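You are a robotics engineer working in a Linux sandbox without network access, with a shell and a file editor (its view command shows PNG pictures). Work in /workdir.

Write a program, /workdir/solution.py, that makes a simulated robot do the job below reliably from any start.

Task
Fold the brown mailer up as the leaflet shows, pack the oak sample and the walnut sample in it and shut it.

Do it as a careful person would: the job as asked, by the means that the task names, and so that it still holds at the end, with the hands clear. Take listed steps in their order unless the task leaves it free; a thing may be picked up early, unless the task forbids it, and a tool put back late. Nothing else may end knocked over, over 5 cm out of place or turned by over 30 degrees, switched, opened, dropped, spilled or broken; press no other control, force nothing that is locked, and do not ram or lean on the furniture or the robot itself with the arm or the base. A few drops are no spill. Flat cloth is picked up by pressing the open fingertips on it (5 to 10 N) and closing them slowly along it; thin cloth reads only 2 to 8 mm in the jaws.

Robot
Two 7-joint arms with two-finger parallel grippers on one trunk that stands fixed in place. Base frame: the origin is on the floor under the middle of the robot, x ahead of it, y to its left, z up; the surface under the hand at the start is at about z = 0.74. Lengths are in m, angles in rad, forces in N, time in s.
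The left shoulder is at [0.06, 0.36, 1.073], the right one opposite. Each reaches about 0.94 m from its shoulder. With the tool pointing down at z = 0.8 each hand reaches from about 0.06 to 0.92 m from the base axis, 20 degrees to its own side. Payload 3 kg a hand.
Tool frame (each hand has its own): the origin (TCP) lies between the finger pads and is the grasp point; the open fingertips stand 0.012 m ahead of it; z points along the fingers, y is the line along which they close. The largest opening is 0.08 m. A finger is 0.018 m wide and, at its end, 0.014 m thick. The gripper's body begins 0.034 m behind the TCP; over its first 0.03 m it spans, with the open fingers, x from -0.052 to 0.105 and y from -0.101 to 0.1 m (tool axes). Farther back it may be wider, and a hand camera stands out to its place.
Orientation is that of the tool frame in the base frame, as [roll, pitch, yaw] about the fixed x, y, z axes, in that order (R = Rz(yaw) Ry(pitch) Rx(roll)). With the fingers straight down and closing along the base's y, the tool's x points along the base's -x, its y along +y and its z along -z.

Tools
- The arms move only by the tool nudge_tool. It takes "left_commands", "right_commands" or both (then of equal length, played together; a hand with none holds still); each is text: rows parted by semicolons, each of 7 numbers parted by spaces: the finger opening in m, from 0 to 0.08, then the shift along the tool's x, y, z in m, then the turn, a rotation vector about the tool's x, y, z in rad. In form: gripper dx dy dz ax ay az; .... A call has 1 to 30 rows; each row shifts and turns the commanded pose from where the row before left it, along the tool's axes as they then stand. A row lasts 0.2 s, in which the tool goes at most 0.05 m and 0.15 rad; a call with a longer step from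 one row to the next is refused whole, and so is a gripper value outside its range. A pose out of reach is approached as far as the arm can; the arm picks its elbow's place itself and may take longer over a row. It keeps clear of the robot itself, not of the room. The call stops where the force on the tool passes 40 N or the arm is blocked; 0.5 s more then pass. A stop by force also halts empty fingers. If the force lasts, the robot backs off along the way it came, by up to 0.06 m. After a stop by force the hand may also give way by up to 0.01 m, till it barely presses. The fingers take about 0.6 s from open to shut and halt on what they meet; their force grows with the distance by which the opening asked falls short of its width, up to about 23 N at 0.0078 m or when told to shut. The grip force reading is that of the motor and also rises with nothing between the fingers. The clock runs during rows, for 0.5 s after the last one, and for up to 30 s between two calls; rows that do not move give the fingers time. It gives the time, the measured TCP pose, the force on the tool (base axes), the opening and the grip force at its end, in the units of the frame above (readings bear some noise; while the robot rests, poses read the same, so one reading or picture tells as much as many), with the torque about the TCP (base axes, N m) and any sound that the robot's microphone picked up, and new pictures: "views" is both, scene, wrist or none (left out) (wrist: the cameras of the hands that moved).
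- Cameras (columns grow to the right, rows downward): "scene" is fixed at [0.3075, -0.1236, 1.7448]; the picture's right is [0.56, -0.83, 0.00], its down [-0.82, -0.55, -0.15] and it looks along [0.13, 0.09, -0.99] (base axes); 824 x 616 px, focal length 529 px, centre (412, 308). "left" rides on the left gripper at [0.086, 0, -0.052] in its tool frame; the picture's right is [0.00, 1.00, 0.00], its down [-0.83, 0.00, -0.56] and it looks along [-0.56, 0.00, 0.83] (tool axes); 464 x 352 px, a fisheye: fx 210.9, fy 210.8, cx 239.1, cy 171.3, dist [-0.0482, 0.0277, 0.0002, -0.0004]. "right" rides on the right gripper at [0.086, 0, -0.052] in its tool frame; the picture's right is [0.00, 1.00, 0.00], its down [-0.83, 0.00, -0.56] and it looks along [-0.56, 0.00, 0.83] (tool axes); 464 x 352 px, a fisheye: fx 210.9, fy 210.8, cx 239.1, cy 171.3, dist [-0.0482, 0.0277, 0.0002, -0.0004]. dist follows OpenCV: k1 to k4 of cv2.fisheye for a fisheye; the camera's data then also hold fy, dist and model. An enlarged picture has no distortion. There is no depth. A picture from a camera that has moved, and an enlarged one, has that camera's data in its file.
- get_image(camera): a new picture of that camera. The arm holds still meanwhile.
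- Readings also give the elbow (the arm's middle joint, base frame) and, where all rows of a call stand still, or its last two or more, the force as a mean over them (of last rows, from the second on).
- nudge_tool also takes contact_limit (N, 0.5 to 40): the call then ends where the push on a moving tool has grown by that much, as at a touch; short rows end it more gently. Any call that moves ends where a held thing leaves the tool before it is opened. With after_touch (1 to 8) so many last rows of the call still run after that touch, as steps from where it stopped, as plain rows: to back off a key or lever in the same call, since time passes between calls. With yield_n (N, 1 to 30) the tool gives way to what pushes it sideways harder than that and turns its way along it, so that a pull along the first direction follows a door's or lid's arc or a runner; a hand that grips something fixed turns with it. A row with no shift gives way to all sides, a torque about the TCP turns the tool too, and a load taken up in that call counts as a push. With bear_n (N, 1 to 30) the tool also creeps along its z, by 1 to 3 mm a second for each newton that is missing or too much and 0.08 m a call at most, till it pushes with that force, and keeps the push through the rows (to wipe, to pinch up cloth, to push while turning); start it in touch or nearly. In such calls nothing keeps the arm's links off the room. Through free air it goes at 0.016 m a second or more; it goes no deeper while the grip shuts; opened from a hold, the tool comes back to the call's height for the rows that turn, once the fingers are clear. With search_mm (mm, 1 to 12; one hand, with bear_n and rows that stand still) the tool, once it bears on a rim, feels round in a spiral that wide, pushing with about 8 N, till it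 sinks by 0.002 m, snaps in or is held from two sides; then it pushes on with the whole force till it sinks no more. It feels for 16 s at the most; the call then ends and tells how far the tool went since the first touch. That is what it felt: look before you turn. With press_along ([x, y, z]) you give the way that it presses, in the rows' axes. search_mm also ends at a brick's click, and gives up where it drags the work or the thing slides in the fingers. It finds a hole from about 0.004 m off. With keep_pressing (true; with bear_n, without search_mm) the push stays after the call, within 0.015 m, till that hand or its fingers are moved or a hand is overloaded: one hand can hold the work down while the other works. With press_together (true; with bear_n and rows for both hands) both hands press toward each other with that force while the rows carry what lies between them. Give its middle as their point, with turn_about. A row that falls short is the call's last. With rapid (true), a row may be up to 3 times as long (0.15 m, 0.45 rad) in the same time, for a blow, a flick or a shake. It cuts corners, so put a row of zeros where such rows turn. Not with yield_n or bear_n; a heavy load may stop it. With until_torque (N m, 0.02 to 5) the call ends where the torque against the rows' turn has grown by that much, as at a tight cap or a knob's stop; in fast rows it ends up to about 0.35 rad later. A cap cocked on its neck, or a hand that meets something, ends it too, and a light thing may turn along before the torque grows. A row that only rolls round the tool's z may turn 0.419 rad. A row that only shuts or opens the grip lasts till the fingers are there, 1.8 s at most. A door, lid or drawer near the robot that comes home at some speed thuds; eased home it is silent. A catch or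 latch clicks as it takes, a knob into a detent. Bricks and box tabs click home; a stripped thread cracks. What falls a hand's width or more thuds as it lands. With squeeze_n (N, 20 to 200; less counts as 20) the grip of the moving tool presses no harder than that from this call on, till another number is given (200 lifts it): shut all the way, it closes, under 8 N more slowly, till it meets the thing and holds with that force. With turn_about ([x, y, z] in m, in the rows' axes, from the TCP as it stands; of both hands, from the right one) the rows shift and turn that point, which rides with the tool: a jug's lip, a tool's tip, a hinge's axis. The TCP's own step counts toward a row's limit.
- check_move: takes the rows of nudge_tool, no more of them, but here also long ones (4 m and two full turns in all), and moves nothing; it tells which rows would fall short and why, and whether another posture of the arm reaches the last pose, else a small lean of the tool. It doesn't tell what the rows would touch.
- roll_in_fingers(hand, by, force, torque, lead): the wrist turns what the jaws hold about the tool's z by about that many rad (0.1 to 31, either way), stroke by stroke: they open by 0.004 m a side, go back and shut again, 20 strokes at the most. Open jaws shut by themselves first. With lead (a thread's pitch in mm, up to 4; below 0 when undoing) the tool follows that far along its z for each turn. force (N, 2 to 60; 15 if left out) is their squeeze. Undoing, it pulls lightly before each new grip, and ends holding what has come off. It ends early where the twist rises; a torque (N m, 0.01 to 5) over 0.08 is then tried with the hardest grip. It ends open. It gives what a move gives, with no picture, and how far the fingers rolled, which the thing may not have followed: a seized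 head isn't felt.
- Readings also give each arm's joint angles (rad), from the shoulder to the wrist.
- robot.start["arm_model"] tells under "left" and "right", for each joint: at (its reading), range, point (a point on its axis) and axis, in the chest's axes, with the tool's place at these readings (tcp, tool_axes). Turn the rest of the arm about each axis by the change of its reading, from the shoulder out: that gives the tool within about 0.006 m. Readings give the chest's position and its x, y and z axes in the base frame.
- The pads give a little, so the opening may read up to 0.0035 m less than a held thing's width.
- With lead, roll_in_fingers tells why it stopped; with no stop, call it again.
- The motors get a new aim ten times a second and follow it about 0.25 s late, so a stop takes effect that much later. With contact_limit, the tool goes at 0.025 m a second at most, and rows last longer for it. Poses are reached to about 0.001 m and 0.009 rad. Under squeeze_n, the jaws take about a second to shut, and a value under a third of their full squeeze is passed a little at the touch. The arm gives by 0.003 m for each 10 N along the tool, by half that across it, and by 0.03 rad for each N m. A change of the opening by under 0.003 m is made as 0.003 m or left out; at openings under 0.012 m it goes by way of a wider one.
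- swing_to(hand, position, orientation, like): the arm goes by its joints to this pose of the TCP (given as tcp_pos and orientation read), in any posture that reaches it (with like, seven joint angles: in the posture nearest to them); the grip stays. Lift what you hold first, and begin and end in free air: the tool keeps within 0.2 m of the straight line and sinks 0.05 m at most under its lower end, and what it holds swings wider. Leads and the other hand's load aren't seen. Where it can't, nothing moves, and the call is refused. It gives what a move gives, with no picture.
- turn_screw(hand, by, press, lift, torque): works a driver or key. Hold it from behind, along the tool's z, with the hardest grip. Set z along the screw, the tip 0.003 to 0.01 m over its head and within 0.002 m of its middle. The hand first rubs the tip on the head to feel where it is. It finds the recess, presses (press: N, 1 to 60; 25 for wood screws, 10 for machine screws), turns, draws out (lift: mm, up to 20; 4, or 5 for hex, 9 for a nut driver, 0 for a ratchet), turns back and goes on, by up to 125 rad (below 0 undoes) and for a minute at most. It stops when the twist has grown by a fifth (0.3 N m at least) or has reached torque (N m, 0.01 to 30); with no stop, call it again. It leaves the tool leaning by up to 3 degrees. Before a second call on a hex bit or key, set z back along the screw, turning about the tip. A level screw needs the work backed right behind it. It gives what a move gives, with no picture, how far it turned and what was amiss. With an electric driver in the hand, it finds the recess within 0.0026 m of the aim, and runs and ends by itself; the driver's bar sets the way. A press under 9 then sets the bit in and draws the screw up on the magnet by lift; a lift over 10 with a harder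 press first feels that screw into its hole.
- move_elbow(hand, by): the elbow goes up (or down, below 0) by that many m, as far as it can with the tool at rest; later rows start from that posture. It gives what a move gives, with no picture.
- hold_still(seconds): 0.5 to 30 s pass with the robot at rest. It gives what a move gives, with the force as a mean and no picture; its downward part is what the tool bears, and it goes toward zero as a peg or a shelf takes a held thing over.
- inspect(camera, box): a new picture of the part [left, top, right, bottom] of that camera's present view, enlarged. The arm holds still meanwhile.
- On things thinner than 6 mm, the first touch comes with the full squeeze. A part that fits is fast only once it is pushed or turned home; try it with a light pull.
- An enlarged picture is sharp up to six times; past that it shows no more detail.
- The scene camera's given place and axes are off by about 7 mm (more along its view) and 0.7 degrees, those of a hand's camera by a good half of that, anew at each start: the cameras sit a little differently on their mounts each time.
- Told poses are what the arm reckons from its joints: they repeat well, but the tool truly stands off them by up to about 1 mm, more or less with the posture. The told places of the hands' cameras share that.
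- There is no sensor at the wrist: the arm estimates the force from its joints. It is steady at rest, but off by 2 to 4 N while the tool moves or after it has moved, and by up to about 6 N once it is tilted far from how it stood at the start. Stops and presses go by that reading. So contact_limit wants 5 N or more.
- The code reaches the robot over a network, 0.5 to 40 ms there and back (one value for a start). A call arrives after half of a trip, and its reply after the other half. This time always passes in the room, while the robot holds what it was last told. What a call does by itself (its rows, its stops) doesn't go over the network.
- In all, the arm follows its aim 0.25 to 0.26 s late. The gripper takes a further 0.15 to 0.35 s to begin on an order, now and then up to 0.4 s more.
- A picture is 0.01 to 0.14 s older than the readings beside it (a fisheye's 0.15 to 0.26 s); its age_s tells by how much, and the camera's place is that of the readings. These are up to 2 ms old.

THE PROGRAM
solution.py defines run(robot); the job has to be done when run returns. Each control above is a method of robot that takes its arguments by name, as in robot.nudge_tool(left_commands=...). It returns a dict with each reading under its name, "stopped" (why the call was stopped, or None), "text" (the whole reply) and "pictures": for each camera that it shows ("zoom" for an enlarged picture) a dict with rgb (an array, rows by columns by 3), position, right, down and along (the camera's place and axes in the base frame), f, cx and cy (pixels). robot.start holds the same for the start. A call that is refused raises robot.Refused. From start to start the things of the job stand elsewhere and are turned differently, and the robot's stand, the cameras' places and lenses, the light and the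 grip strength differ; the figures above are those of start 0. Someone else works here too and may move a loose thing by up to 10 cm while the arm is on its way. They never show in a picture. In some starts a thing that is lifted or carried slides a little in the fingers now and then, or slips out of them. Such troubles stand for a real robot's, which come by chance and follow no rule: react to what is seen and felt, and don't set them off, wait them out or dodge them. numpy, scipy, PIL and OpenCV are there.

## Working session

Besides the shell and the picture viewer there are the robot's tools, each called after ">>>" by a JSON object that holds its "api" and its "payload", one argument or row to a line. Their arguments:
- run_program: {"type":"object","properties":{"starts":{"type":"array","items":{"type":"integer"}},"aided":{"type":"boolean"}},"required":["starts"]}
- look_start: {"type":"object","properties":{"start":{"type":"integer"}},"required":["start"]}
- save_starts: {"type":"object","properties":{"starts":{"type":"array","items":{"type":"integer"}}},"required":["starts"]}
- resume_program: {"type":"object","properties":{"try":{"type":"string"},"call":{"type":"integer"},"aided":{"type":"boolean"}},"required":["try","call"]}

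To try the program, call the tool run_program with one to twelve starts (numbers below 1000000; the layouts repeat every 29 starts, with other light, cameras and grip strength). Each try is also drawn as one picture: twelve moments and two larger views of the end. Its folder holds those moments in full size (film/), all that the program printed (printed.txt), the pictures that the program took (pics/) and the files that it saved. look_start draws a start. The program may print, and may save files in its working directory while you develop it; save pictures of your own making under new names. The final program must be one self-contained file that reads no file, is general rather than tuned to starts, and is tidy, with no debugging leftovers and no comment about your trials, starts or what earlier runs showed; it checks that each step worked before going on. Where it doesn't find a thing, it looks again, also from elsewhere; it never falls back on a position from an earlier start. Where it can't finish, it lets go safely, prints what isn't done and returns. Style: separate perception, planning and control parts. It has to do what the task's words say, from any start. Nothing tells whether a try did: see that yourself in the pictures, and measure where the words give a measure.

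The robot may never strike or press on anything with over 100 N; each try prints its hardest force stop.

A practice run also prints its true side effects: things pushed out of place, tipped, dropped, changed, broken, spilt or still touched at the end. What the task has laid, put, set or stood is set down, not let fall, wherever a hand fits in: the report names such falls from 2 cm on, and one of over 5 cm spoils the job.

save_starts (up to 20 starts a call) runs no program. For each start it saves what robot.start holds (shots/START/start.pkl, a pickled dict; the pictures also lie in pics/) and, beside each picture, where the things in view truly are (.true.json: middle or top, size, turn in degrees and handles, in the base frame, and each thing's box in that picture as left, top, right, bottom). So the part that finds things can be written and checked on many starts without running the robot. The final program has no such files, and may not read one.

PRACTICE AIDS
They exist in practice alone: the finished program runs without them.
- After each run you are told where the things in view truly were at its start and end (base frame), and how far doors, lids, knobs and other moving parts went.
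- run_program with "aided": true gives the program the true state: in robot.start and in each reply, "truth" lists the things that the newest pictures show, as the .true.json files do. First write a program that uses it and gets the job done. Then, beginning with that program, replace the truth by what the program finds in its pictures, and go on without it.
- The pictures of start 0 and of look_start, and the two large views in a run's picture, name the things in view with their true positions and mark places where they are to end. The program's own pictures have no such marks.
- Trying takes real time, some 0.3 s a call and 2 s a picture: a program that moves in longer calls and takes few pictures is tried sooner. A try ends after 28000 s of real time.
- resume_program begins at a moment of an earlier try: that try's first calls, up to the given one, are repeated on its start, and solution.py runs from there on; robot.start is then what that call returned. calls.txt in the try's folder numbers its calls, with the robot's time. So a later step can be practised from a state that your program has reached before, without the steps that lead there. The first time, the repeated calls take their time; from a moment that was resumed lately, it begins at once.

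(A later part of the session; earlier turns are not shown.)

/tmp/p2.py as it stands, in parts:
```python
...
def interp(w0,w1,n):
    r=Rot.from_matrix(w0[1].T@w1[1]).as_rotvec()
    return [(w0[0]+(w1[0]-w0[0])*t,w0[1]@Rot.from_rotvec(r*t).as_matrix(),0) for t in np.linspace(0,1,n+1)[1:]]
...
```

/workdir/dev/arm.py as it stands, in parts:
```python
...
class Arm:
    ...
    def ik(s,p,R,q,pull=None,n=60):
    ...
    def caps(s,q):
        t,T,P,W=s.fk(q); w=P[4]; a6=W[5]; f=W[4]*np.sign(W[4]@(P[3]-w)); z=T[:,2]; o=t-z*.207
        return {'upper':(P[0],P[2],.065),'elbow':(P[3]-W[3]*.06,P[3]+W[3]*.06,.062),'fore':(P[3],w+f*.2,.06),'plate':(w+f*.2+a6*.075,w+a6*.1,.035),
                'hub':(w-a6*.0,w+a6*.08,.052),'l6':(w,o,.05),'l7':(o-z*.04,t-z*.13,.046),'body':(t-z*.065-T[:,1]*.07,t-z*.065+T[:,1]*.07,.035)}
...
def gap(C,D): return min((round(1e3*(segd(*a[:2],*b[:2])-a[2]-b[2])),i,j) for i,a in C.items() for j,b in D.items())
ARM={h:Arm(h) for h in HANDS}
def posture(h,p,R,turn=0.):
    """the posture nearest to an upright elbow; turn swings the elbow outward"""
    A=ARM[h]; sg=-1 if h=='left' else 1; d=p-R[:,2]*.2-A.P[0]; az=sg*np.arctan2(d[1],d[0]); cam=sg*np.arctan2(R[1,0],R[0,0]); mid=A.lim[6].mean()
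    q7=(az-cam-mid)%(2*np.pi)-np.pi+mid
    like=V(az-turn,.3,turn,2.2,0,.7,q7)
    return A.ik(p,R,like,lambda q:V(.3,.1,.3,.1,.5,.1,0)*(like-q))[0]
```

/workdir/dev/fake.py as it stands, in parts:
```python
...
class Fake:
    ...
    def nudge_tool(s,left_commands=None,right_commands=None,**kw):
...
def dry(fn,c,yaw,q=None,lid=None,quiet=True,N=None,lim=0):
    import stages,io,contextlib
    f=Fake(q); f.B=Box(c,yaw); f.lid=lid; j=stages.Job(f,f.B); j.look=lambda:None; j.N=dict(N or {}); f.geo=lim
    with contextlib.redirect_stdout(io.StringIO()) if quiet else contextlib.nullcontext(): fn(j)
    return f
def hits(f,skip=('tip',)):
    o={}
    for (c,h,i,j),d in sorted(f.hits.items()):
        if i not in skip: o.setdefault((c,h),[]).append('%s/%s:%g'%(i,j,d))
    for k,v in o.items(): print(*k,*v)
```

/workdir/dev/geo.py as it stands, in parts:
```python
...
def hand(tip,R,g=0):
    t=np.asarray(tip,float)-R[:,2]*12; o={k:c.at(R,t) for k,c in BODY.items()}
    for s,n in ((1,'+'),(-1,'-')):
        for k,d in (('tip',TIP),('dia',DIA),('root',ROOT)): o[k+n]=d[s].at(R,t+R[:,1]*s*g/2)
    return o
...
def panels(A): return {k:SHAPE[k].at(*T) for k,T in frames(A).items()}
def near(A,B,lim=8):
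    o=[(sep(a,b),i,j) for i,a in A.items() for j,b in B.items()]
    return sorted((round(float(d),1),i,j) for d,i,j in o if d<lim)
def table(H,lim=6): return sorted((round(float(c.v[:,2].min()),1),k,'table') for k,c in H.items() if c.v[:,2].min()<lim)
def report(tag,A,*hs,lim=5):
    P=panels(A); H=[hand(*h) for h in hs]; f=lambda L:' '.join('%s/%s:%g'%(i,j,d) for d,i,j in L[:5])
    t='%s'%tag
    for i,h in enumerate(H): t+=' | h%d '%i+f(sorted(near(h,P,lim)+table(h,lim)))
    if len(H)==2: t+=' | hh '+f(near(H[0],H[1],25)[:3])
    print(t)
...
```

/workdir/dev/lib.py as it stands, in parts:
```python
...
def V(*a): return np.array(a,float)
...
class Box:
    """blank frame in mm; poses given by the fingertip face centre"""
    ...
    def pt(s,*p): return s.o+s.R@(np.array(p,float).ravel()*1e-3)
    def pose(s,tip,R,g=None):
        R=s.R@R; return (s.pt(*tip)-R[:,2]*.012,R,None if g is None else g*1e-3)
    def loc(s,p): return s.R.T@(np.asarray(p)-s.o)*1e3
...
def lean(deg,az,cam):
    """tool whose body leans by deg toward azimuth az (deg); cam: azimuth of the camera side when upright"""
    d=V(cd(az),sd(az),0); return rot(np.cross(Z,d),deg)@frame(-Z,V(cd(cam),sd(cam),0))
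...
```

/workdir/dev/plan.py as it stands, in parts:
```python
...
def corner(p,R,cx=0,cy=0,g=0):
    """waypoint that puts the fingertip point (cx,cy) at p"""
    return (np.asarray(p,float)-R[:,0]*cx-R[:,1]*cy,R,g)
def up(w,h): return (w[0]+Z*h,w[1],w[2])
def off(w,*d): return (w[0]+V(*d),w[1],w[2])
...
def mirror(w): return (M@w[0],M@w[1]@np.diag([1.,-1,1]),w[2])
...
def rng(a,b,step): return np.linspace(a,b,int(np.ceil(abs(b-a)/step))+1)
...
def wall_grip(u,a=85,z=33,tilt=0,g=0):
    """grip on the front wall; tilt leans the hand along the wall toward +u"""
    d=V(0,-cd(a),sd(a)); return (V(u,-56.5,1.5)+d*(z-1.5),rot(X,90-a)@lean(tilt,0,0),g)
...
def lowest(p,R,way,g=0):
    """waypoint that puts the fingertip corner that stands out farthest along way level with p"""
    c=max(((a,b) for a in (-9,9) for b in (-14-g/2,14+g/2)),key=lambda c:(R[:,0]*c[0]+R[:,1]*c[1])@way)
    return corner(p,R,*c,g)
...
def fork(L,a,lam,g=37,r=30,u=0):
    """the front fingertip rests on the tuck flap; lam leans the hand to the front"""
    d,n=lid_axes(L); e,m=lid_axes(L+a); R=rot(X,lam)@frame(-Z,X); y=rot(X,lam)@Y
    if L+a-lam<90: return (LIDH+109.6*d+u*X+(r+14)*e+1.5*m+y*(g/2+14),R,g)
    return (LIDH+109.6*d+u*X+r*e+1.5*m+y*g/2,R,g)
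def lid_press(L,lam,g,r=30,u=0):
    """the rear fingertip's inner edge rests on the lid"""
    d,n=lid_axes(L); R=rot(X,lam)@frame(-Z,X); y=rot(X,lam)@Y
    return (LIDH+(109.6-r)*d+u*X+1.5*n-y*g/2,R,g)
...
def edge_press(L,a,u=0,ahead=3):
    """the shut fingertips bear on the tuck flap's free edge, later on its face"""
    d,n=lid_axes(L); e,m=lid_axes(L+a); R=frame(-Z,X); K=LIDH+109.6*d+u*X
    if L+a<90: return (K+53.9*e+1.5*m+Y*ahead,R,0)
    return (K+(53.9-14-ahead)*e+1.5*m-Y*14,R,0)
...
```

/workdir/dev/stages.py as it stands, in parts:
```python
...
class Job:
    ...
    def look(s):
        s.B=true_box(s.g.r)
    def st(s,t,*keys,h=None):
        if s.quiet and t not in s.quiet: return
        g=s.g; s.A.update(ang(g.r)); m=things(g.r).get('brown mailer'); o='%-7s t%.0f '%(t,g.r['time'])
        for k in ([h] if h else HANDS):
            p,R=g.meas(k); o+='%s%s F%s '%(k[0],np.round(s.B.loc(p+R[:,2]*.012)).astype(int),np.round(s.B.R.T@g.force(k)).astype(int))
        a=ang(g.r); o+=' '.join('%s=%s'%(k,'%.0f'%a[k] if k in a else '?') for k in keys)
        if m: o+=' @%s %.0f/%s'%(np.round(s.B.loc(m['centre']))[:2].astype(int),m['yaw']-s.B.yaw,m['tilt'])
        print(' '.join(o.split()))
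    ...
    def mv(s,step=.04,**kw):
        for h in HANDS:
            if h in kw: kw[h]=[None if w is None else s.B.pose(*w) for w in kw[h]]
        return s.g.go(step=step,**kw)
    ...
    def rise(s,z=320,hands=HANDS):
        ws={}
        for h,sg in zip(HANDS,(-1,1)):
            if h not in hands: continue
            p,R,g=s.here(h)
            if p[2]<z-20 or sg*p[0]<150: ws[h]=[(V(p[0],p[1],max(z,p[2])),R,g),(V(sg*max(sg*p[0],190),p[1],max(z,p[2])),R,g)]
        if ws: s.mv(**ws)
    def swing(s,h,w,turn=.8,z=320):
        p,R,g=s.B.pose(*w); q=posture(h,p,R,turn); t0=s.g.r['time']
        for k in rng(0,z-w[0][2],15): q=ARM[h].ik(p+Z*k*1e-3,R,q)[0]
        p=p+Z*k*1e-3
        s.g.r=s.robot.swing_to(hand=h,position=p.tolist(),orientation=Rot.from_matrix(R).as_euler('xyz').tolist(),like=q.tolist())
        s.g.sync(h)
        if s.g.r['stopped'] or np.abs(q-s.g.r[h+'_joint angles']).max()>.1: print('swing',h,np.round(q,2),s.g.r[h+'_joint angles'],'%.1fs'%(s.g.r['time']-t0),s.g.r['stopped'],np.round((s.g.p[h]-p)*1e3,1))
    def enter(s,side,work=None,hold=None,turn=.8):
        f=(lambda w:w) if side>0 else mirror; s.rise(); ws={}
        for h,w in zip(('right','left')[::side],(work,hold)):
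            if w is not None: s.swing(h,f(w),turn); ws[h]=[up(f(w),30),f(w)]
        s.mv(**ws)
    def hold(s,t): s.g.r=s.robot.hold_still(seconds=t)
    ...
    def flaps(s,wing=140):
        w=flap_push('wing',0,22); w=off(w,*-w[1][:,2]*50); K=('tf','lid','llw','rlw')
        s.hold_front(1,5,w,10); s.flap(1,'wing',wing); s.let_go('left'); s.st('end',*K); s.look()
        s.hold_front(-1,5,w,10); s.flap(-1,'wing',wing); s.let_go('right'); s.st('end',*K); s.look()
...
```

```bash
cd /workdir; cat >> dev/plan.py <<'E'
def back_stop(v=0,u=0): return corner(V(u,58+v,50),lean(40,90,90),-9,0,70)
_flap_push=flap_push
def flap_push(kind,a,back=0): return _flap_push(kind,a,back,7,np.interp(a,(110,150),(41,37)))
E
cat >> dev/stages.py <<'E'
    def shut(s,h='right',L0=9,top=100,a=113,g=36):
        K=('lid','tf','llw','rlw','bw'); w=edge_press(L0,0); S=back_stop(-3)
        s.enter(1,work=up(w,8),hold=off(S,0,25,10),turn=.6); s.mv(left=[off(S,0,8,0),S],step=.004); s.B=Box(s.B.pt(0,-3,0),s.B.yaw); w=edge_press(L0,0)
        s.mv(right=[up(w,5),up(w,-1.5)],step=.002,views='wrist'); s.st('at',*K)
        Lof=lambda a:np.interp(a,(0,8,20,70),(L0,L0+3,L0+5,L0+7))
        for p,q in ((4,24),(28,60),(64,top)):
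            s.mv(right=[up(edge_press(Lof(t),t),-1.5) for t in rng(p,q,4)],step=.006,views='wrist'); s.st('%d'%q,*K)
        s.hold(3)
        s.mv(right=[edge_press(Lof(t),t) for t in rng(top-6,50,8)]+[up(edge_press(Lof(50),50),15)],step=.012,views='both'); s.st('rel',*K)
        L0,a0=s.A.get('lid',13),s.A.get('tf',52); w=fork(L0,a0,0,48); s.mv(right=[up(w,25),up(w,8)])
        path=lambda P:[fork(*p) for A,B in zip(P,P[1:]) for p in np.linspace(A,B,4)[1:]]
        for P in (((L0,a0,0,48),(L0+3,70,0,48),(20,88,0,46)),((20,88,0,46),(27,100,0,42),(35,a,0,g)),((35,a,0,g),(45,a,11,g),(55,a,21,g)),((55,a,21,g),(61,a,27,g),(68,a,32,g))):
            s.mv(right=path(P),step=.006,views='wrist'); s.st('%d/%d'%P[-1][:2],*K)
        s.mv(right=[lid_press(69,32,g) for g in (42,48,54,60,66,66)],views='wrist'); s.st('open',*K)
        s.mv(right=[lid_press(L,32,66) for L in rng(71,93,2)],step=.004,views='wrist'); s.st('93',*K); s.hold(5)
        s.mv(right=[up(lid_press(90,32,66),10),up(lid_press(90,32,66),150)],left=[off(S,0,10,0),off(S,0,30,150)],step=.02,views='both'); s.st('end',*K); s.hold(5); s.g.r=s.robot.nudge_tool(right_commands='0.066 0 0 0 0 0 0',views='wrist'); s.st('later',*K)
E
cat > solution.py <<'E'
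import sys; sys.path.insert(0,'/workdir/dev')
from stages import *
def run(robot):
    s=Job(robot,Box((.5266,.1016),-91)); s.look()
    s.flaps(153); s.shut()
E
cd dev; python3 - <<'E'
from fake import *
from plan import *
import geo
N=dict(fw=90,bw=90,row=90,rwt=81,riw=98,low=90,lwt=81,liw=98,llw=88,rlw=88,lid=9)
for c in ((.5266,.1016),(.48,.05),(.56,.12)):
    def fn(j):
        j.N=N; j.shut()
    f=dry(fn,c,-91); print(f.worst,f.t,np.round(f.q['left'],2))
S=back_stop(0)
geo.report('e',N,edge_press(9,0),S,lim=15)
for L,a,lam,g in ((20,88,0,46),(35,113,0,36),(45,113,11,36),(55,113,21,36),(68,113,32,36)): geo.report('f',dict(N,lid=L,tf=a),fork(L,a,lam,g),S,lim=10)
geo.report('p',dict(N,lid=90,tf=90),lid_press(92,32,66),S,lim=10)
for a in (120,140,153): geo.report('w',dict(N,lid=7,rlw=a,llw=0),flap_push('wing',a),mirror(wall_grip(5,a=89,z=32,tilt=10,g=3)),lim=10)
E
```

```text
{'lim': (0.65, 'l2', 4), 'gap': (23, 'fore', 'l6', 13), 'lid': (999,), 'err': (0, 'r', 22), 'trunk': (999,)} 52.50000000000001 [ 0.03  0.89  0.53  1.14 -0.09  1.83 -2.64]
{'lim': (0.67, 'r4', 20), 'gap': (42, 'fore', 'l6', 13), 'lid': (999,), 'err': (0, 'r', 22), 'trunk': (999,)} 52.30000000000001 [ 0.05  0.8   0.57  1.32 -0.04  1.72 -2.55]
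{'lim': (0.4, 'l4', 4), 'gap': (-4, 'fore', 'l6', 14), 'lid': (999,), 'err': (15, 'l', 3), 'trunk': (999,)} 52.70000000000001 [ 0.17  1.07  0.35  0.73 -0.04  2.02 -2.73]
e | h0 tip+/tf:0 tip-/tf:4 | h1 tip+/bw:-0 tip-/bw:-0 tip+/lid:8.2 tip-/lid:8.2 bbox/lid:9.8 | hh 
f | h0 tip+/tf:-0.3 | h1 tip+/bw:-0 tip-/bw:-0 tip+/lid:8.4 tip-/lid:8.4 dia+/lid:9.5 | hh body/l6:17.7 body/l7:18.1
f | h0 tip+/tf:-0.8 tip-/lid:0.6 dia+/tf:7.6 dia-/lid:9.8 | h1 tip+/bw:-0 tip-/bw:-0 dia+/lid:8.8 dia-/lid:8.8 tip+/lid:8.8 | hh body/l7:13
f | h0 tip+/tf:-0.9 tip-/lid:0.9 dia+/tf:7.8 dia-/lid:9.8 | h1 tip+/bw:-0 tip-/bw:-0 dia+/lid:9.1 dia-/lid:9.1 tip+/lid:9.1 | hh 
f | h0 tip+/tf:-1 tip-/lid:0.7 dia+/tf:7.7 dia-/lid:9.7 | h1 tip+/bw:-0 tip-/bw:-0 tip+/lid:9.1 tip-/lid:9.1 dia+/lid:9.8 | hh 
f | h0 tip+/tf:-1 tip-/lid:-0.2 tip+/fw:4.3 dia+/tf:7.2 dia-/lid:9.2 | h1 tip+/bw:-0 tip-/bw:-0 tip+/lid:8.7 tip-/lid:8.7 | hh 
p | h0 tip-/lid:-2.8 | h1 tip+/bw:-0 tip-/bw:-0 tip+/lid:8.2 tip-/lid:8.2 | hh 
w | h0 tip-/rlw:-0.5 dia+/lid:2 tip+/lid:2 dia+/rlw:3.2 tip+/rlw:3.2 | h1 dia+/fw:-0.8 tip+/fw:-0.8 tip-/fw:0.5 dia-/fw:0.8 body/lid:2.5 | hh 
w | h0 tip-/rlw:-0.8 dia+/lid:2 tip+/lid:2 dia+/rlw:5.3 tip+/rlw:5.6 | h1 dia+/fw:-0.8 tip+/fw:-0.8 tip-/fw:0.5 dia-/fw:0.8 body/lid:2.5 | hh 
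w | h0 tip-/rlw:-0.9 dia+/lid:2 tip+/lid:2 dia-/rlw:5.9 body/lid:6.4 | h1 dia+/fw:-0.8 tip+/fw:-0.8 tip-/fw:0.5 dia-/fw:0.8 body/lid:2.5 | hh 
```

```bash
cd /workdir; cat >> dev/plan.py <<'E'
def back_stop(v=0): return lowest(V(-42,58+v,50),lean(58,145,-35),-Y)
U=[-36]
_fork,_lid_press,_edge_press=fork,lid_press,edge_press
def fork(*a): return off(_fork(*a),U[0],0,0)
def lid_press(*a): return off(_lid_press(*a),U[0],0,0)
def edge_press(*a): return off(_edge_press(*a),U[0],0,0)
E
sed -i 's/S=back_stop(-3)/S=back_stop(0)/; s/ s.B=Box(s.B.pt(0,-3,0),s.B.yaw); w=edge_press(L0,0)//; s/hold=off(S,0,25,10),turn=.6/hold=off(S,-20,25,10),turn=.6/; s/left=\[off(S,0,10,0),off(S,0,30,150)\]/left=[off(S,0,10,0),off(S,-60,30,100)]/' dev/stages.py
cd dev; python3 - <<'E'
from fake import *
from plan import *
import geo
N=dict(fw=90,bw=90,row=90,rwt=81,riw=98,low=90,lwt=81,liw=98,llw=88,rlw=88,lid=9)
for c in ((.5266,.1016),(.48,.05),(.56,.12)):
    def fn(j):
        j.N=N; j.shut()
    f=dry(fn,c,-91,lim=8); print(f.worst,f.t,np.round(f.q['left'],2))
for k,v in sorted(f.hits.items()):
    if k[1]!='r': print(k,v,end=' ')
print()
S=back_stop(0)
geo.report('e',N,edge_press(9,0),S,lim=15)
for L,a,lam,g in ((20,88,0,46),(35,113,0,36),(55,113,21,36)): geo.report('f',dict(N,lid=L,tf=a),fork(L,a,lam,g),S,lim=10)
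E
```

```text
{'lim': (0.62, 'l2', 4), 'gap': (110, 'l7', 'l7', 4), 'lid': (999,), 'err': (0, 'r', 22), 'trunk': (999,)} 52.70000000000001 [-0.63  0.95  0.84  1.61  0.21  1.36  0.99]
{'lim': (0.67, 'l2', 5), 'gap': (110, 'l7', 'l7', 4), 'lid': (999,), 'err': (0, 'r', 22), 'trunk': (999,)} 52.500000000000014 [-0.66  0.88  0.91  1.83  0.25  1.2   1.  ]
{'lim': (0.55, 'l2', 4), 'gap': (110, 'l7', 'l7', 4), 'lid': (999,), 'err': (0, 'r', 22), 'trunk': (999,)} 52.90000000000001 [-0.58  1.03  0.81  1.42  0.17  1.46  1.  ]
(4, 'hh', 'cam', 'bbox') 15.3 (4, 'hh', 'cam', 'body') -15.3 (4, 'hh', 'cam', 'mid') 0.0 (4, 'hh', 'strut', 'body') 6.3 (4, 'hh', 'strut', 'mid') 15.8 (5, 'l', 'body', 'bw') 6.2 (5, 'l', 'body', 'lbe') -9.2 (5, 'l', 'body', 'lid') 1.5 (5, 'l', 'body', 'llw') 1.8 (5, 'l', 'body', 'low') 2.9 (5, 'l', 'body', 'lwt') 5.0 (5, 'l', 'cam', 'lid') 7.6 (5, 'l', 'dia', 'bw') 7.6 (5, 'l', 'dia', 'lid') 7.6 (5, 'l', 'root', 'lid') 7.8 (5, 'l', 'tip', 'bw') -0.0 (6, 'l', 'body', 'bw') 6.2 (6, 'l', 'body', 'lbe') -9.2 (6, 'l', 'body', 'lid') 1.5 (6, 'l', 'body', 'llw') 1.8 (6, 'l', 'body', 'low') 2.9 (6, 'l', 'body', 'lwt') 5.0 (6, 'l', 'cam', 'lid') 7.6 (6, 'l', 'dia', 'bw') 7.6 (6, 'l', 'dia', 'lid') 7.6 (6, 'l', 'root', 'lid') 7.8 (6, 'l', 'tip', 'bw') -0.0 (7, 'l', 'body', 'bw') 6.2 (7, 'l', 'body', 'lbe') -9.2 (7, 'l', 'body', 'lid') 1.5 (7, 'l', 'body', 'llw') 1.8 (7, 'l', 'body', 'low') 2.9 (7, 'l', 'body', 'lwt') 5.0 (7, 'l', 'cam', 'lid') 7.6 (7, 'l', 'dia', 'bw') 7.6 (7, 'l', 'dia', 'lid') 7.6 (7, 'l', 'root', 'lid') 7.8 (7, 'l', 'tip', 'bw') -0.0 (8, 'l', 'body', 'bw') 6.2 (8, 'l', 'body', 'lbe') -9.2 (8, 'l', 'body', 'lid') 1.5 (8, 'l', 'body', 'llw') 1.8 (8, 'l', 'body', 'low') 2.9 (8, 'l', 'body', 'lwt') 5.0 (8, 'l', 'cam', 'lid') 7.6 (8, 'l', 'dia', 'bw') 7.6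 (8, 'l', 'dia', 'lid') 7.6 (8, 'l', 'root', 'lid') 7.8 (8, 'l', 'tip', 'bw') -0.0 (9, 'l', 'body', 'bw') 6.2 (9, 'l', 'body', 'lbe') -9.2 (9, 'l', 'body', 'lid') 1.5 (9, 'l', 'body', 'llw') 1.8 (9, 'l', 'body', 'low') 2.9 (9, 'l', 'body', 'lwt') 5.0 (9, 'l', 'cam', 'lid') 7.6 (9, 'l', 'dia', 'bw') 7.6 (9, 'l', 'dia', 'lid') 7.6 (9, 'l', 'root', 'lid') 7.8 (9, 'l', 'tip', 'bw') -0.0 (11, 'l', 'body', 'bw') 6.2 (11, 'l', 'body', 'lbe') -9.2 (11, 'l', 'body', 'lid') 1.5 (11, 'l', 'body', 'llw') 1.8 (11, 'l', 'body', 'low') 2.9 (11, 'l', 'body', 'lwt') 5.0 (11, 'l', 'cam', 'lid') 7.6 (11, 'l', 'dia', 'bw') 7.6 (11, 'l', 'dia', 'lid') 7.6 (11, 'l', 'root', 'lid') 7.8 (11, 'l', 'tip', 'bw') -0.0 (12, 'l', 'body', 'bw') 6.2 (12, 'l', 'body', 'lbe') -9.2 (12, 'l', 'body', 'lid') 1.5 (12, 'l', 'body', 'llw') 1.8 (12, 'l', 'body', 'low') 2.9 (12, 'l', 'body', 'lwt') 5.0 (12, 'l', 'cam', 'lid') 7.6 (12, 'l', 'dia', 'bw') 7.6 (12, 'l', 'dia', 'lid') 7.6 (12, 'l', 'root', 'lid') 7.8 (12, 'l', 'tip', 'bw') -0.0 (13, 'hh', 'cam', 'dia-') 10.9 (13, 'hh', 'cam', 'root-') 12.9 (13, 'hh', 'cam', 'tip-') 4.4 (13, 'hh', 'strut', 'tip-') 19.7 (13, 'l', 'body', 'bw') 6.2 (13, 'l', 'body', 'lbe') -9.2 (13, 'l', 'body', 'lid') 1.5 (13, 'l', 'body', 'llw') 1.8 (13, 'l', 'body', 'low') 2.9 (13, 'l', 'body', 'lwt') 5.0 (13, 'l', 'cam', 'lid') 7.6 (13, 'l', 'dia', 'bw') 7.6 (13, 'l', 'dia', 'lid') 7.6 (13, 'l', 'root', 'lid') 7.8 (13, 'l', 'tip', 'bw') -0.0 (14, 'hh', 'cam', 'body') -3.2 (14, 'hh', 'cam', 'dia-') 11.4 (14, 'hh', 'cam', 'root-') 11.8 (14, 'hh', 'cam', 'tip-') 4.8 (14, 'hh', 'strut', 'body') 2.0 (14, 'l', 'body', 'bw') 6.2 (14, 'l', 'body', 'lbe') -9.2 (14, 'l', 'body', 'lid') 1.5 (14, 'l', 'body', 'llw') 1.8 (14, 'l', 'body', 'low') 2.9 (14, 'l', 'body', 'lwt') 5.0 (14, 'l', 'cam',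 'lid') 7.6 (14, 'l', 'dia', 'bw') 7.6 (14, 'l', 'dia', 'lid') 7.6 (14, 'l', 'root', 'lid') 7.8 (14, 'l', 'tip', 'bw') -0.0 (15, 'hh', 'cam', 'body') -2.4 (15, 'hh', 'strut', 'body') 5.1 (15, 'l', 'body', 'bw') 6.2 (15, 'l', 'body', 'lbe') -9.2 (15, 'l', 'body', 'lid') 1.5 (15, 'l', 'body', 'llw') 1.8 (15, 'l', 'body', 'low') 2.9 (15, 'l', 'body', 'lwt') 5.0 (15, 'l', 'cam', 'lid') 7.6 (15, 'l', 'dia', 'bw') 7.6 (15, 'l', 'dia', 'lid') 7.6 (15, 'l', 'root', 'lid') 7.8 (15, 'l', 'tip', 'bw') -0.0 (16, 'hh', 'cam', 'body') 8.7 (16, 'l', 'body', 'bw') 6.2 (16, 'l', 'body', 'lbe') -9.2 (16, 'l', 'body', 'lid') 1.5 (16, 'l', 'body', 'llw') 1.8 (16, 'l', 'body', 'low') 2.9 (16, 'l', 'body', 'lwt') 5.0 (16, 'l', 'cam', 'lid') 7.6 (16, 'l', 'dia', 'bw') 7.6 (16, 'l', 'dia', 'lid') 7.6 (16, 'l', 'root', 'lid') 7.8 (16, 'l', 'tip', 'bw') -0.0 (17, 'l', 'body', 'bw') 6.2 (17, 'l', 'body', 'lbe') -9.2 (17, 'l', 'body', 'lid') 1.5 (17, 'l', 'body', 'llw') 1.8 (17, 'l', 'body', 'low') 2.9 (17, 'l', 'body', 'lwt') 5.0 (17, 'l', 'cam', 'lid') 7.6 (17, 'l', 'dia', 'bw') 7.6 (17, 'l', 'dia', 'lid') 7.6 (17, 'l', 'root', 'lid') 7.8 (17, 'l', 'tip', 'bw') -0.0 (18, 'l', 'body', 'bw') 6.2 (18, 'l', 'body', 'lbe') -9.2 (18, 'l', 'body', 'lid') 1.5 (18, 'l', 'body', 'llw') 1.8 (18, 'l', 'body', 'low') 2.9 (18, 'l', 'body', 'lwt') 5.0 (18, 'l', 'cam', 'lid') 7.6 (18, 'l', 'dia', 'bw') 7.6 (18, 'l', 'dia', 'lid') 7.6 (18, 'l', 'root', 'lid') 7.8 (18, 'l', 'tip', 'bw') -0.0 (20, 'l', 'body', 'lbe') -7.3 (20, 'l', 'body', 'lid') 7.2 (20, 'l', 'body', 'llw') 7.5 (20, 'l', 'body', 'low') 7.8 
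e | h0 tip+/tf:0 tip-/tf:4 | h1 body/lbe:-9.2 tip+/bw:-0 body/lid:1.5 body/llw:1.8 body/low:2.9 | hh 
f | h0 tip+/tf:-0.3 | h1 body/lbe:-9.2 tip+/bw:-0 body/low:2.9 body/lid:4 body/llw:4.3 | hh tip-/cam:4.4 dia-/cam:10.9 root-/cam:12.8
f | h0 tip+/tf:-0.8 tip-/lid:0.6 dia+/tf:7.6 dia-/lid:9.8 | h1 body/lbe:-9.2 tip+/bw:-0 body/low:2.9 body/lwt:5 body/bw:6.2 | hh body/cam:-3.2 body/strut:1.9 dia-/cam:15.9
f | h0 tip+/tf:-1 tip-/lid:0.7 dia+/tf:7.7 dia-/lid:9.7 | h1 body/lbe:-9.2 tip+/bw:-0 body/low:2.9 body/lwt:5 body/bw:6.2 | hh body/cam:6.1
```

```bash
cd /workdir/dev; python3 - <<'E'
from fake import *
from plan import *
import geo,plan
N=dict(fw=90,bw=90,row=90,rwt=81,riw=98,low=90,lwt=81,liw=98,llw=88,rlw=88,lid=7,lbe=90,lfe=90,rbe=90,rfe=90)
P=geo.panels(N); out=[]
for az in (90,100,110,120,130,140):
 for ln in (36,42):
  for u in (-20,-35,-50):
    S=lowest(V(u,58,48),lean(ln,az,az),-Y); H=geo.hand(*S); U[0]=u+6
    a=geo.near({k:v for k,v in H.items() if not k.startswith(('tip','dia','root'))},P,40)+geo.table(H,40)
    b=min(min(geo.near(H,geo.hand(*fork(*p)),60)+[(60,)]) for p in ((20,88,0,46),(35,113,0,36),(45,113,11,36)))
    q=posture('left',*Box((.52,.1),-90).pose(*S)[:2],.8); q2=posture('right',*Box((.52,.1),-90).pose(*fork(20,88,0,46))[:2],.6)
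    g=gap({k:v for k,v in ARM['left'].caps(q).items() if k in('fore','plate','hub','l6')},{k:v for k,v in ARM['right'].caps(q2).items() if k in('fore','plate','hub','l6','l7')})
    out.append((min(min(a)[0],b[0],g[0]/3),az,ln,u,min(a),b,g[0],round(H['cam'].v[:,1].max()),np.round(q,1).tolist()))
for o in sorted(out)[::-1][:10]: print(*o)
E
```

```text
10.0 90 42 -20 (10.0, 'bbox', 'lid') (18.5, 'l7', 'body') 50 198 [-0.1, 1.0, 0.6, 1.4, -0.2, 1.5, -2.6]
10.0 90 42 -35 (10.0, 'bbox', 'lid') (18.5, 'l7', 'body') 46 198 [-0.1, 1.0, 0.6, 1.4, -0.2, 1.5, -2.7]
10.0 90 42 -50 (10.0, 'bbox', 'lid') (18.5, 'l7', 'body') 41 198 [-0.2, 1.0, 0.6, 1.4, -0.2, 1.5, -2.7]
8.1 100 42 -20 (8.1, 'bbox', 'lid') (19.7, 'l7', 'body') 54 202 [-0.1, 1.0, 0.6, 1.4, -0.2, 1.5, -2.5]
8.1 100 42 -35 (8.1, 'bbox', 'lid') (19.7, 'l7', 'body') 50 202 [-0.2, 1.0, 0.6, 1.4, -0.2, 1.5, -2.5]
8.1 100 42 -50 (8.1, 'bbox', 'lid') (19.7, 'l7', 'body') 46 202 [-0.2, 1.0, 0.6, 1.5, -0.2, 1.5, -2.5]
6.1 110 42 -35 (6.1, 'bbox', 'lid') (19.7, 'l7', 'body') 64 202 [-0.2, 1.0, 0.7, 1.5, -0.1, 1.4, -2.4]
6.1 110 42 -50 (6.1, 'bbox', 'lid') (19.7, 'l7', 'body') 62 202 [-0.3, 1.0, 0.7, 1.5, -0.1, 1.4, -2.4]
4.1 120 42 -50 (4.1, 'bbox', 'lid') (18.3, 'l7', 'body') 66 198 [-0.3, 1.0, 0.7, 1.6, -0.1, 1.2, -2.3]
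3.7 110 42 -20 (3.7, 'body', 'lid') (19.7, 'l7', 'body') 65 202 [-0.2, 1.0, 0.7, 1.5, -0.1, 1.4, -2.4]
```

```bash
cd /workdir; cat >> dev/plan.py <<'E'
def back_stop(v=0): return corner(V(-18,58+v,49),lean(42,90,90),-9,0,76)
U[0]=8
E
sed -i 's/S=back_stop(0)/S=back_stop(-2)/; s/s.mv(left=\[off(S,0,8,0),S\],step=.004);/s.mv(left=[off(S,0,8,0),S],step=.004); s.B=Box(s.B.pt(0,-2,0),s.B.yaw); S=back_stop(0); w=edge_press(L0,0)/; s/hold=off(S,-20,25,10),turn=.6/hold=off(S,0,20,5),turn=.8/; s/off(S,-60,30,100)/off(S,-60,10,120)/' dev/stages.py; cd dev; python3 - <<'E'
from fake import *
for c in ((.5266,.1016),(.48,.05)):
    f=dry(lambda j:j.shut(),c,-91); print(f.worst,f.t,np.round(f.q['left'],2))
E
```

```text
{'lim': (0.61, 'l2', 4), 'gap': (56, 'fore', 'l6', 13), 'lid': (999,), 'err': (0, 'r', 22), 'trunk': (999,)} 52.10000000000001 [-0.19  0.84  0.63  1.38 -0.19  1.75 -2.69]
{'lim': (0.66, 'r4', 20), 'gap': (62, 'hub', 'l7', 4), 'lid': (999,), 'err': (0, 'r', 22), 'trunk': (999,)} 51.90000000000001 [-0.18  0.76  0.68  1.55 -0.13  1.64 -2.61]
```

>>> {"api": "resume_program", "payload": {
  "try": "069_start0",
  "call": 162,
  "aided": true
}}

```text
start 0: the program crashed; ended at 504 s after 33 calls; force stops 0; side effects: none; picture: runs/076_start0/film.png
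truly, at the start (base frame, m): brown mailer middle [0.397, 0.05, 0.741], turned -93.0 degrees; oak sample middle [0.394, -0.258, 0.748], turned 83.0 degrees; brown mailer inside top [0.401, 0.05, 0.743], turned -93.0 degrees; walnut sample middle [0.621, -0.184, 0.748], turned -27.0 degrees; brown mailer left lid wing middle [0.576, 0.144, 0.741], turned to 0.0 degrees (shut 90.0, open 0.0); brown mailer left back ear middle [0.49, 0.159, 0.741], turned to 0.0 degrees (shut 90.0, open 0.0); brown mailer lid middle [0.569, 0.039, 0.741], turned to -0.0 degrees (shut 90.0, open 0.0); brown mailer back wall middle [0.484, 0.045, 0.741], turned to -0.0 degrees (shut 90.0, open 0.0); brown mailer tuck flap middle [0.651, 0.034, 0.741], turned to -0.0 degrees (shut 90.0, open 0.0); brown mailer left outer wall middle [0.405, 0.174, 0.741], turned to -0.0 degrees (shut 90.0, open 0.0); brown mailer left wall top middle [0.407, 0.207, 0.741], turned to 0.0 degrees (shut 90.0, open 0.0); brown mailer left inner wall middle [0.409, 0.241, 0.741], turned to 0.0 degrees (shut 90.0, open 0.0); end bracket middle [0.525, -0.438, 0.757], turned 5.0 degrees; brown mailer right lid wing middle [0.564, -0.065, 0.741], turned to 0.0 degrees (shut 90.0, open 0.0); brown mailer right back ear middle [0.476, -0.07, 0.741], turned to 0.0 degrees (shut 90.0, open 0.0); brown mailer left front ear middle [0.319, 0.17, 0.741], turned to -0.0 degrees (shut 90.0, open 0.0)
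truly, at the end (base frame, m): brown mailer middle [0.528, 0.101, 0.741], turned -92.0 degrees; oak sample middle [0.535, 0.13, 0.751], turned -3.0 degrees; brown mailer inside top [0.532, 0.101, 0.743], turned -92.0 degrees; walnut sample middle [0.533, 0.071, 0.751], turned -1.0 degrees; brown mailer tuck flap middle [0.566, 0.1, 0.938], turned to 0.1 degrees (shut 90.0, open 0.0); brown mailer lid middle [0.578, 0.1, 0.857], turned to 8.8 degrees (shut 90.0, open 0.0); brown mailer right lid wing middle [0.553, 0.018, 0.854], turned to 88.7 degrees (shut 90.0, open 0.0); brown mailer left lid wing middle [0.558, 0.183, 0.854], turned to 89.1 degrees (shut 90.0, open 0.0); brown mailer right wall top middle [0.525, 0.011, 0.803], turned to 80.4 degrees (shut 90.0, open 0.0); brown mailer left wall top middle [0.531, 0.192, 0.803], turned to 81.0 degrees (shut 90.0, open 0.0); brown mailer back wall middle [0.585, 0.1, 0.772], turned to 89.3 degrees (shut 90.0, open 0.0); brown mailer right inner wall middle [0.525, 0.015, 0.774], turned to 98.9 degrees (shut 90.0, open 0.0); brown mailer left outer wall middle [0.531, 0.195, 0.772], turned to 89.6 degrees (shut 90.0, open 0.0); brown mailer right outer wall middle [0.525, 0.008, 0.772], turned to 89.6 degrees (shut 90.0, open 0.0); brown mailer left inner wall middle [0.531, 0.188, 0.774], turned to 98.2 degrees (shut 90.0, open 0.0); brown mailer front wall middle [0.471, 0.103, 0.772], turned to 89.5 degrees (shut 90.0, open 0.0)
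truly, parts that move: brown mailer left lid wing turns from 90 (shut) to 0 (open) degrees: 0 at the start, 0 to 151.6 on the way, 89.1 at the end; brown mailer left back ear turns from 90 (shut) to 0 (open) degrees: 0 at the start, 0 to 0 on the way, 0 at the end; brown mailer lid turns from 90 (shut) to 0 (open) degrees: -0 at the start, -0 to 12.7 on the way, 8.8 at the end; brown mailer back wall turns from 90 (shut) to 0 (open) degrees: -0 at the start, -0 to 90.4 on the way, 89.3 at the end; brown mailer tuck flap turns from 90 (shut) to 0 (open) degrees: -0 at the start, -0 to 0.1 on the way, 0.1 at the end; brown mailer left outer wall turns from 90 (shut) to 0 (open) degrees: -0 at the start, -0 to 89.6 on the way, 89.6 at the end; brown mailer left wall top turns from 90 (shut) to 0 (open) degrees: 0 at the start, 0 to 81 on the way, 81 at the end; brown mailer left inner wall turns from 90 (shut) to 0 (open) degrees: 0 at the start, 0 to 98.3 on the way, 98.2 at the end
88 t436 l[ -4 -56 37] F[-5 -3 14] r[ 89 34 117] F[ 5 -1 -1] lid=12 llw=0 rlw=86 fw=90 @[0 2] -0/1
153 t440 l[ -4 -55 37] F[-5 -1 13] r[ 54 43 119] F[ 5 -2 -1] lid=7 llw=0 rlw=150 fw=90 @[0 2] -0/0
held t447 l[ -4 -55 37] F[-5 -1 13] r[ 54 43 119] F[ 5 -2 -1] lid=7 llw=0 rlw=150 fw=90 @[0 2] -0/0
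rel t450 l[ -4 -55 37] F[-5 -1 13] r[138 36 134] F[ 4 -3 -1] lid=10 llw=0 rlw=89 fw=90 @[0 2] -0/0
end t455 l[ -12 -127 76] F[-1 2 0] r[138 36 133] F[ 3 -2 -1] tf=0 lid=10 llw=0 rlw=89 @[0 2] -0/0
at t475 l[-126 66 123] F[1 3 0] r[ 3 -58 36] F[ 4 -3 10] lid=10 llw=0 rlw=89 fw=90 @[ 0 -2] -0/0
40 t477 l[-119 47 120] F[-4 4 0] r[ 2 -58 36] F[ 4 -4 11] lid=13 llw=24 rlw=89 fw=90 @[-1 -2] -0/0
88 t480 l[-88 34 118] F[-1 3 0] r[ 2 -58 36] F[ 3 -3 10] lid=12 llw=87 rlw=89 fw=90 @[ 0 -1] -0/1
153 t483 l[-53 42 120] F[-2 0 0] r[ 2 -58 36] F[ 4 -2 10] lid=7 llw=152 rlw=? fw=90 @[ 0 -1] -0/0
held t491 l[-53 42 120] F[-2 1 1] r[ 2 -58 36] F[ 3 -2 10] lid=7 llw=151 rlw=? fw=90 @[ 0 -1] -0/0
rel t494 l[-138 36 134] F[2 3 0] r[ 2 -58 36] F[ 3 -2 10] lid=9 llw=89 rlw=89 fw=90 @[ 0 -1] -0/0
end t499 l[-138 36 134] F[1 3 1] r[ 12 -129 76] F[ 2 -1 2] tf=0 lid=9 llw=89 rlw=89 @[ 0 -1] -0/0
Traceback (most recent call last):
  File "solution.py", line 5, in run
    s.flaps(153); s.shut()
                  ~~~~~~^^
  File "/workdir/dev/stages.py", line 272, in shut
    s.enter(1,work=up(w,8),hold=off(S,0,20,5),turn=.8); s.mv(left=[off(S,0,8,0),S],step=.004); s.B=Box(s.B.pt(0,-2,0),s.B.yaw); S=back_stop(0); w=edge_press(L0,0)
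    ~~~~~~~^^^^^^^^^^^^^^^^^^^^^^^^^^^^^^^^^^^^^^^^^^^
  File "/workdir/dev/stages.py", line 48, in enter
    if w is not None: s.swing(h,f(w),turn); ws[h]=[up(f(w),30),f(w)]
                      ~~~~~~~^^^^^^^^^^^^^
  File "/workdir/dev/stages.py", line 42, in swing
    s.g.r=s.robot.swing_to(hand=h,position=p.tolist(),orientation=Rot.from_matrix(R).as_euler('xyz').tolist(),like=q.tolist())
          ~~~~~~~~~~~~~~~~^^^^^^^^^^^^^^^^^^^^^^^^^^^^^^^^^^^^^^^^^^^^^^^^^^^^^^^^^^^^^^^^^^^^^^^^^^^^^^^^^^^^^^^^^^^^^^^^^^^^
Refused: it found no way there; nothing moved
```

```bash
cd /workdir; tail -4 runs/076_start0/calls.txt; python3 - <<'E'
p='dev/stages.py'; t=open(p).read()
t=t.replace("s.enter(1,work=up(w,8),hold=off(S,0,20,5),turn=.8); s.mv(left=[off(S,0,8,0),S],step=.004); s.B=Box(s.B.pt(0,-2,0),s.B.yaw); S=back_stop(0); w=edge_press(L0,0)",
"s.rise(); s.swing('left',S,.8,at=V(-210,0,320)); s.mv(left=[(V(-210,95,130),S[1],S[2]),off(S,0,25,15),off(S,0,8,0)]); s.mv(left=[S],step=.004); s.B=Box(s.B.pt(0,-2,0),s.B.yaw); S=back_stop(0); w=edge_press(L0,0); s.swing('right',w,.8); s.mv(right=[up(w,30),up(w,8)])")
t=t.replace("def swing(s,h,w,turn=.8,z=320):","def swing(s,h,w,turn=.8,z=320,at=None):")
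t=t.replace("""        for k in rng(0,z-w[0][2],15): q=ARM[h].ik(p+Z*k*1e-3,R,q)[0]
        p=p+Z*k*1e-3
""","""        d=Z*(z-w[0][2]) if at is None else s.B.R@(at-w[0])
        for k in np.linspace(0,1,20): q=ARM[h].ik(p+d*k*1e-3,R,q)[0]
        p=p+d*1e-3
""")
t=t.replace("off(S,-60,10,120)]","off(S,-190,25,80)]")
open(p,'w').write(t)
E
cat > solution.py <<'E'
import sys; sys.path.insert(0,'/workdir/dev')
from stages import *
def run(robot):
    s=Job(robot,Box((.5266,.1016),-91)); s.look()
    s.shut()
E
cd dev; python3 - <<'E'
from fake import *
for c in ((.5266,.1016),(.48,.05)):
    f=dry(lambda j:j.shut(),c,-91); print(f.worst,f.t,np.round(f.q['left'],2))
E
```

```text
191 496.5 s nudge_tool
192 498.6 s nudge_tool
193 501.3 s nudge_tool
194 503.7 s swing_to
{'lim': (0.63, 'l2', 3), 'gap': (59, 'fore', 'l6', 14), 'lid': (999,), 'err': (0, 'r', 23), 'trunk': (999,)} 54.20000000000001 [-0.34  0.87  0.57  1.4  -0.29  1.72 -2.87]
{'lim': (0.66, 'r4', 21), 'gap': (68, 'hub', 'l7', 14), 'lid': (999,), 'err': (0, 'r', 23), 'trunk': (999,)} 54.000000000000014 [-0.35  0.76  0.63  1.63 -0.23  1.6  -2.78]
```

>>> {"api": "resume_program", "payload": {
  "try": "076_start0",
  "call": 192,
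  "aided": true
}}

```text
start 0: the program crashed; ended at 513 s after 5 calls; force stops 0; side effects: none; picture: runs/077_start0/film.png
truly, at the start (base frame, m): brown mailer middle [0.397, 0.05, 0.741], turned -93.0 degrees; oak sample middle [0.394, -0.258, 0.748], turned 83.0 degrees; brown mailer inside top [0.401, 0.05, 0.743], turned -93.0 degrees; walnut sample middle [0.621, -0.184, 0.748], turned -27.0 degrees; brown mailer left lid wing middle [0.576, 0.144, 0.741], turned to 0.0 degrees (shut 90.0, open 0.0); brown mailer left back ear middle [0.49, 0.159, 0.741], turned to 0.0 degrees (shut 90.0, open 0.0); brown mailer lid middle [0.569, 0.039, 0.741], turned to -0.0 degrees (shut 90.0, open 0.0); brown mailer back wall middle [0.484, 0.045, 0.741], turned to -0.0 degrees (shut 90.0, open 0.0); brown mailer tuck flap middle [0.651, 0.034, 0.741], turned to -0.0 degrees (shut 90.0, open 0.0); brown mailer left outer wall middle [0.405, 0.174, 0.741], turned to -0.0 degrees (shut 90.0, open 0.0); brown mailer left wall top middle [0.407, 0.207, 0.741], turned to 0.0 degrees (shut 90.0, open 0.0); brown mailer left inner wall middle [0.409, 0.241, 0.741], turned to 0.0 degrees (shut 90.0, open 0.0); end bracket middle [0.525, -0.438, 0.757], turned 5.0 degrees; brown mailer right lid wing middle [0.564, -0.065, 0.741], turned to 0.0 degrees (shut 90.0, open 0.0); brown mailer right back ear middle [0.476, -0.07, 0.741], turned to 0.0 degrees (shut 90.0, open 0.0); brown mailer left front ear middle [0.319, 0.17, 0.741], turned to -0.0 degrees (shut 90.0, open 0.0)
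truly, at the end (base frame, m): brown mailer middle [0.526, 0.102, 0.741], turned -92.0 degrees; oak sample middle [0.533, 0.131, 0.751], turned -2.0 degrees; brown mailer inside top [0.53, 0.102, 0.743], turned -92.0 degrees; walnut sample middle [0.531, 0.072, 0.751], turned -1.0 degrees; brown mailer back wall middle [0.583, 0.1, 0.772], turned to 89.4 degrees (shut 90.0, open 0.0); brown mailer lid middle [0.575, 0.101, 0.857], turned to 8.8 degrees (shut 90.0, open 0.0); brown mailer left lid wing middle [0.556, 0.184, 0.854], turned to 89.5 degrees (shut 90.0, open 0.0); brown mailer left inner wall middle [0.529, 0.189, 0.774], turned to 98.2 degrees (shut 90.0, open 0.0); brown mailer left wall top middle [0.529, 0.192, 0.803], turned to 81.0 degrees (shut 90.0, open 0.0); brown mailer left outer wall middle [0.529, 0.196, 0.772], turned to 89.6 degrees (shut 90.0, open 0.0); brown mailer right lid wing middle [0.55, 0.019, 0.854], turned to 88.7 degrees (shut 90.0, open 0.0); brown mailer right inner wall middle [0.523, 0.016, 0.774], turned to 98.8 degrees (shut 90.0, open 0.0); brown mailer right wall top middle [0.523, 0.012, 0.803], turned to 80.4 degrees (shut 90.0, open 0.0); brown mailer front wall middle [0.469, 0.104, 0.772], turned to 89.7 degrees (shut 90.0, open 0.0); brown mailer right outer wall middle [0.523, 0.009, 0.772], turned to 89.6 degrees (shut 90.0, open 0.0); brown mailer tuck flap middle [0.564, 0.101, 0.938], turned to 0.1 degrees (shut 90.0, open 0.0)
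truly, parts that move: brown mailer left lid wing turns from 90 (shut) to 0 (open) degrees: 0 at the start, 0 to 152.2 on the way, 89.5 at the end; brown mailer left back ear turns from 90 (shut) to 0 (open) degrees: 0 at the start, 0 to 0 on the way, 0 at the end; brown mailer lid turns from 90 (shut) to 0 (open) degrees: -0 at the start, -0 to 12.7 on the way, 8.8 at the end; brown mailer back wall turns from 90 (shut) to 0 (open) degrees: -0 at the start, -0 to 90.4 on the way, 89.4 at the end; brown mailer tuck flap turns from 90 (shut) to 0 (open) degrees: -0 at the start, -0 to 0.1 on the way, 0.1 at the end; brown mailer left outer wall turns from 90 (shut) to 0 (open) degrees: -0 at the start, -0 to 89.6 on the way, 89.6 at the end; brown mailer left wall top turns from 90 (shut) to 0 (open) degrees: 0 at the start, 0 to 81 on the way, 81 at the end; brown mailer left inner wall turns from 90 (shut) to 0 (open) degrees: 0 at the start, 0 to 98.3 on the way, 98.2 at the end
Traceback (most recent call last):
  File "solution.py", line 5, in run
    s.shut()
    ~~~~~~^^
  File "/workdir/dev/stages.py", line 273, in shut
    s.rise(); s.swing('left',S,.8,at=V(-210,0,320)); s.mv(left=[(V(-210,95,130),S[1],S[2]),off(S,0,25,15),off(S,0,8,0)]); s.mv(left=[S],step=.004); s.B=Box(s.B.pt(0,-2,0),s.B.yaw); S=back_stop(0); w=edge_press(L0,0); s.swing('right',w,.8); s.mv(right=[up(w,30),up(w,8)])
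                                                                                                                                                                                                                         ~~~~~~~^^^^^^^^^^^^^^
  File "/workdir/dev/stages.py", line 43, in swing
    s.g.r=s.robot.swing_to(hand=h,position=p.tolist(),orientation=Rot.from_matrix(R).as_euler('xyz').tolist(),like=q.tolist())
          ~~~~~~~~~~~~~~~~^^^^^^^^^^^^^^^^^^^^^^^^^^^^^^^^^^^^^^^^^^^^^^^^^^^^^^^^^^^^^^^^^^^^^^^^^^^^^^^^^^^^^^^^^^^^^^^^^^^^
Refused: it found no way there; nothing moved
```

```bash
cd /workdir; tail -3 runs/077_start0/calls.txt; ls runs/077_start0/film | tail -1; cd dev; python3 - <<'E'
from fake import *
from plan import *
B=Box((.5266,.1016),-91); S=back_stop(0)
for turn in (.8,1.2,1.5):
    ql=posture('left',*B.pose(*S)[:2],turn); CL=ARM['left'].caps(ql); print(turn,ql.round(2),'elbow',B.loc(CL['fore'][0]).round(),B.loc(CL['fore'][1]).round(),'plate',B.loc(CL['plate'][0]).round(),B.loc(CL['plate'][1]).round())
    for w in (up(edge_press(9,0),95),edge_press(9,0),fork(20,88,0,46),fork(35,113,0,36)):
        qr=posture('right',*B.pose(*w)[:2],.8); print('  ',gap(CL,ARM['right'].caps(qr)))
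E
```

```text
194 509.1 s swing_to
195 512.4 s nudge_tool
196 513.3 s nudge_tool
11_513s.png
0.8 [-0.06  1.07  0.59  1.31 -0.23  1.58 -2.64] elbow [-229. -158.  425.] [-157.   22.  373.] plate [-223.   49.  349.] [-148.  190.  225.]
   (72, 'fore', 'body')
   (7, 'hub', 'body')
   (14, 'hub', 'body')
   (32, 'l7', 'body')
1.2 [-0.17  1.15  0.77  1.3  -0.39  1.62 -2.55] elbow [-253. -153.  408.] [-179.   28.  359.] plate [-241.   59.  331.] [-150.  198.  217.]
   (81, 'hub', 'body')
   (15, 'hub', 'body')
   (20, 'hub', 'body')
   (32, 'l7', 'body')
1.5 [-0.24  1.22  0.88  1.29 -0.49  1.65 -2.49] elbow [-267. -151.  394.] [-191.   30.  347.] plate [-251.   64.  317.] [-151.  204.  212.]
   (85, 'hub', 'body')
   (20, 'hub', 'body')
   (24, 'hub', 'body')
   (32, 'l7', 'body')
```

```bash
cd /workdir; cp runs/077_start0/film/$(ls runs/077_start0/film | tail -1) /tmp/m.png
```

```text
(no output)
```

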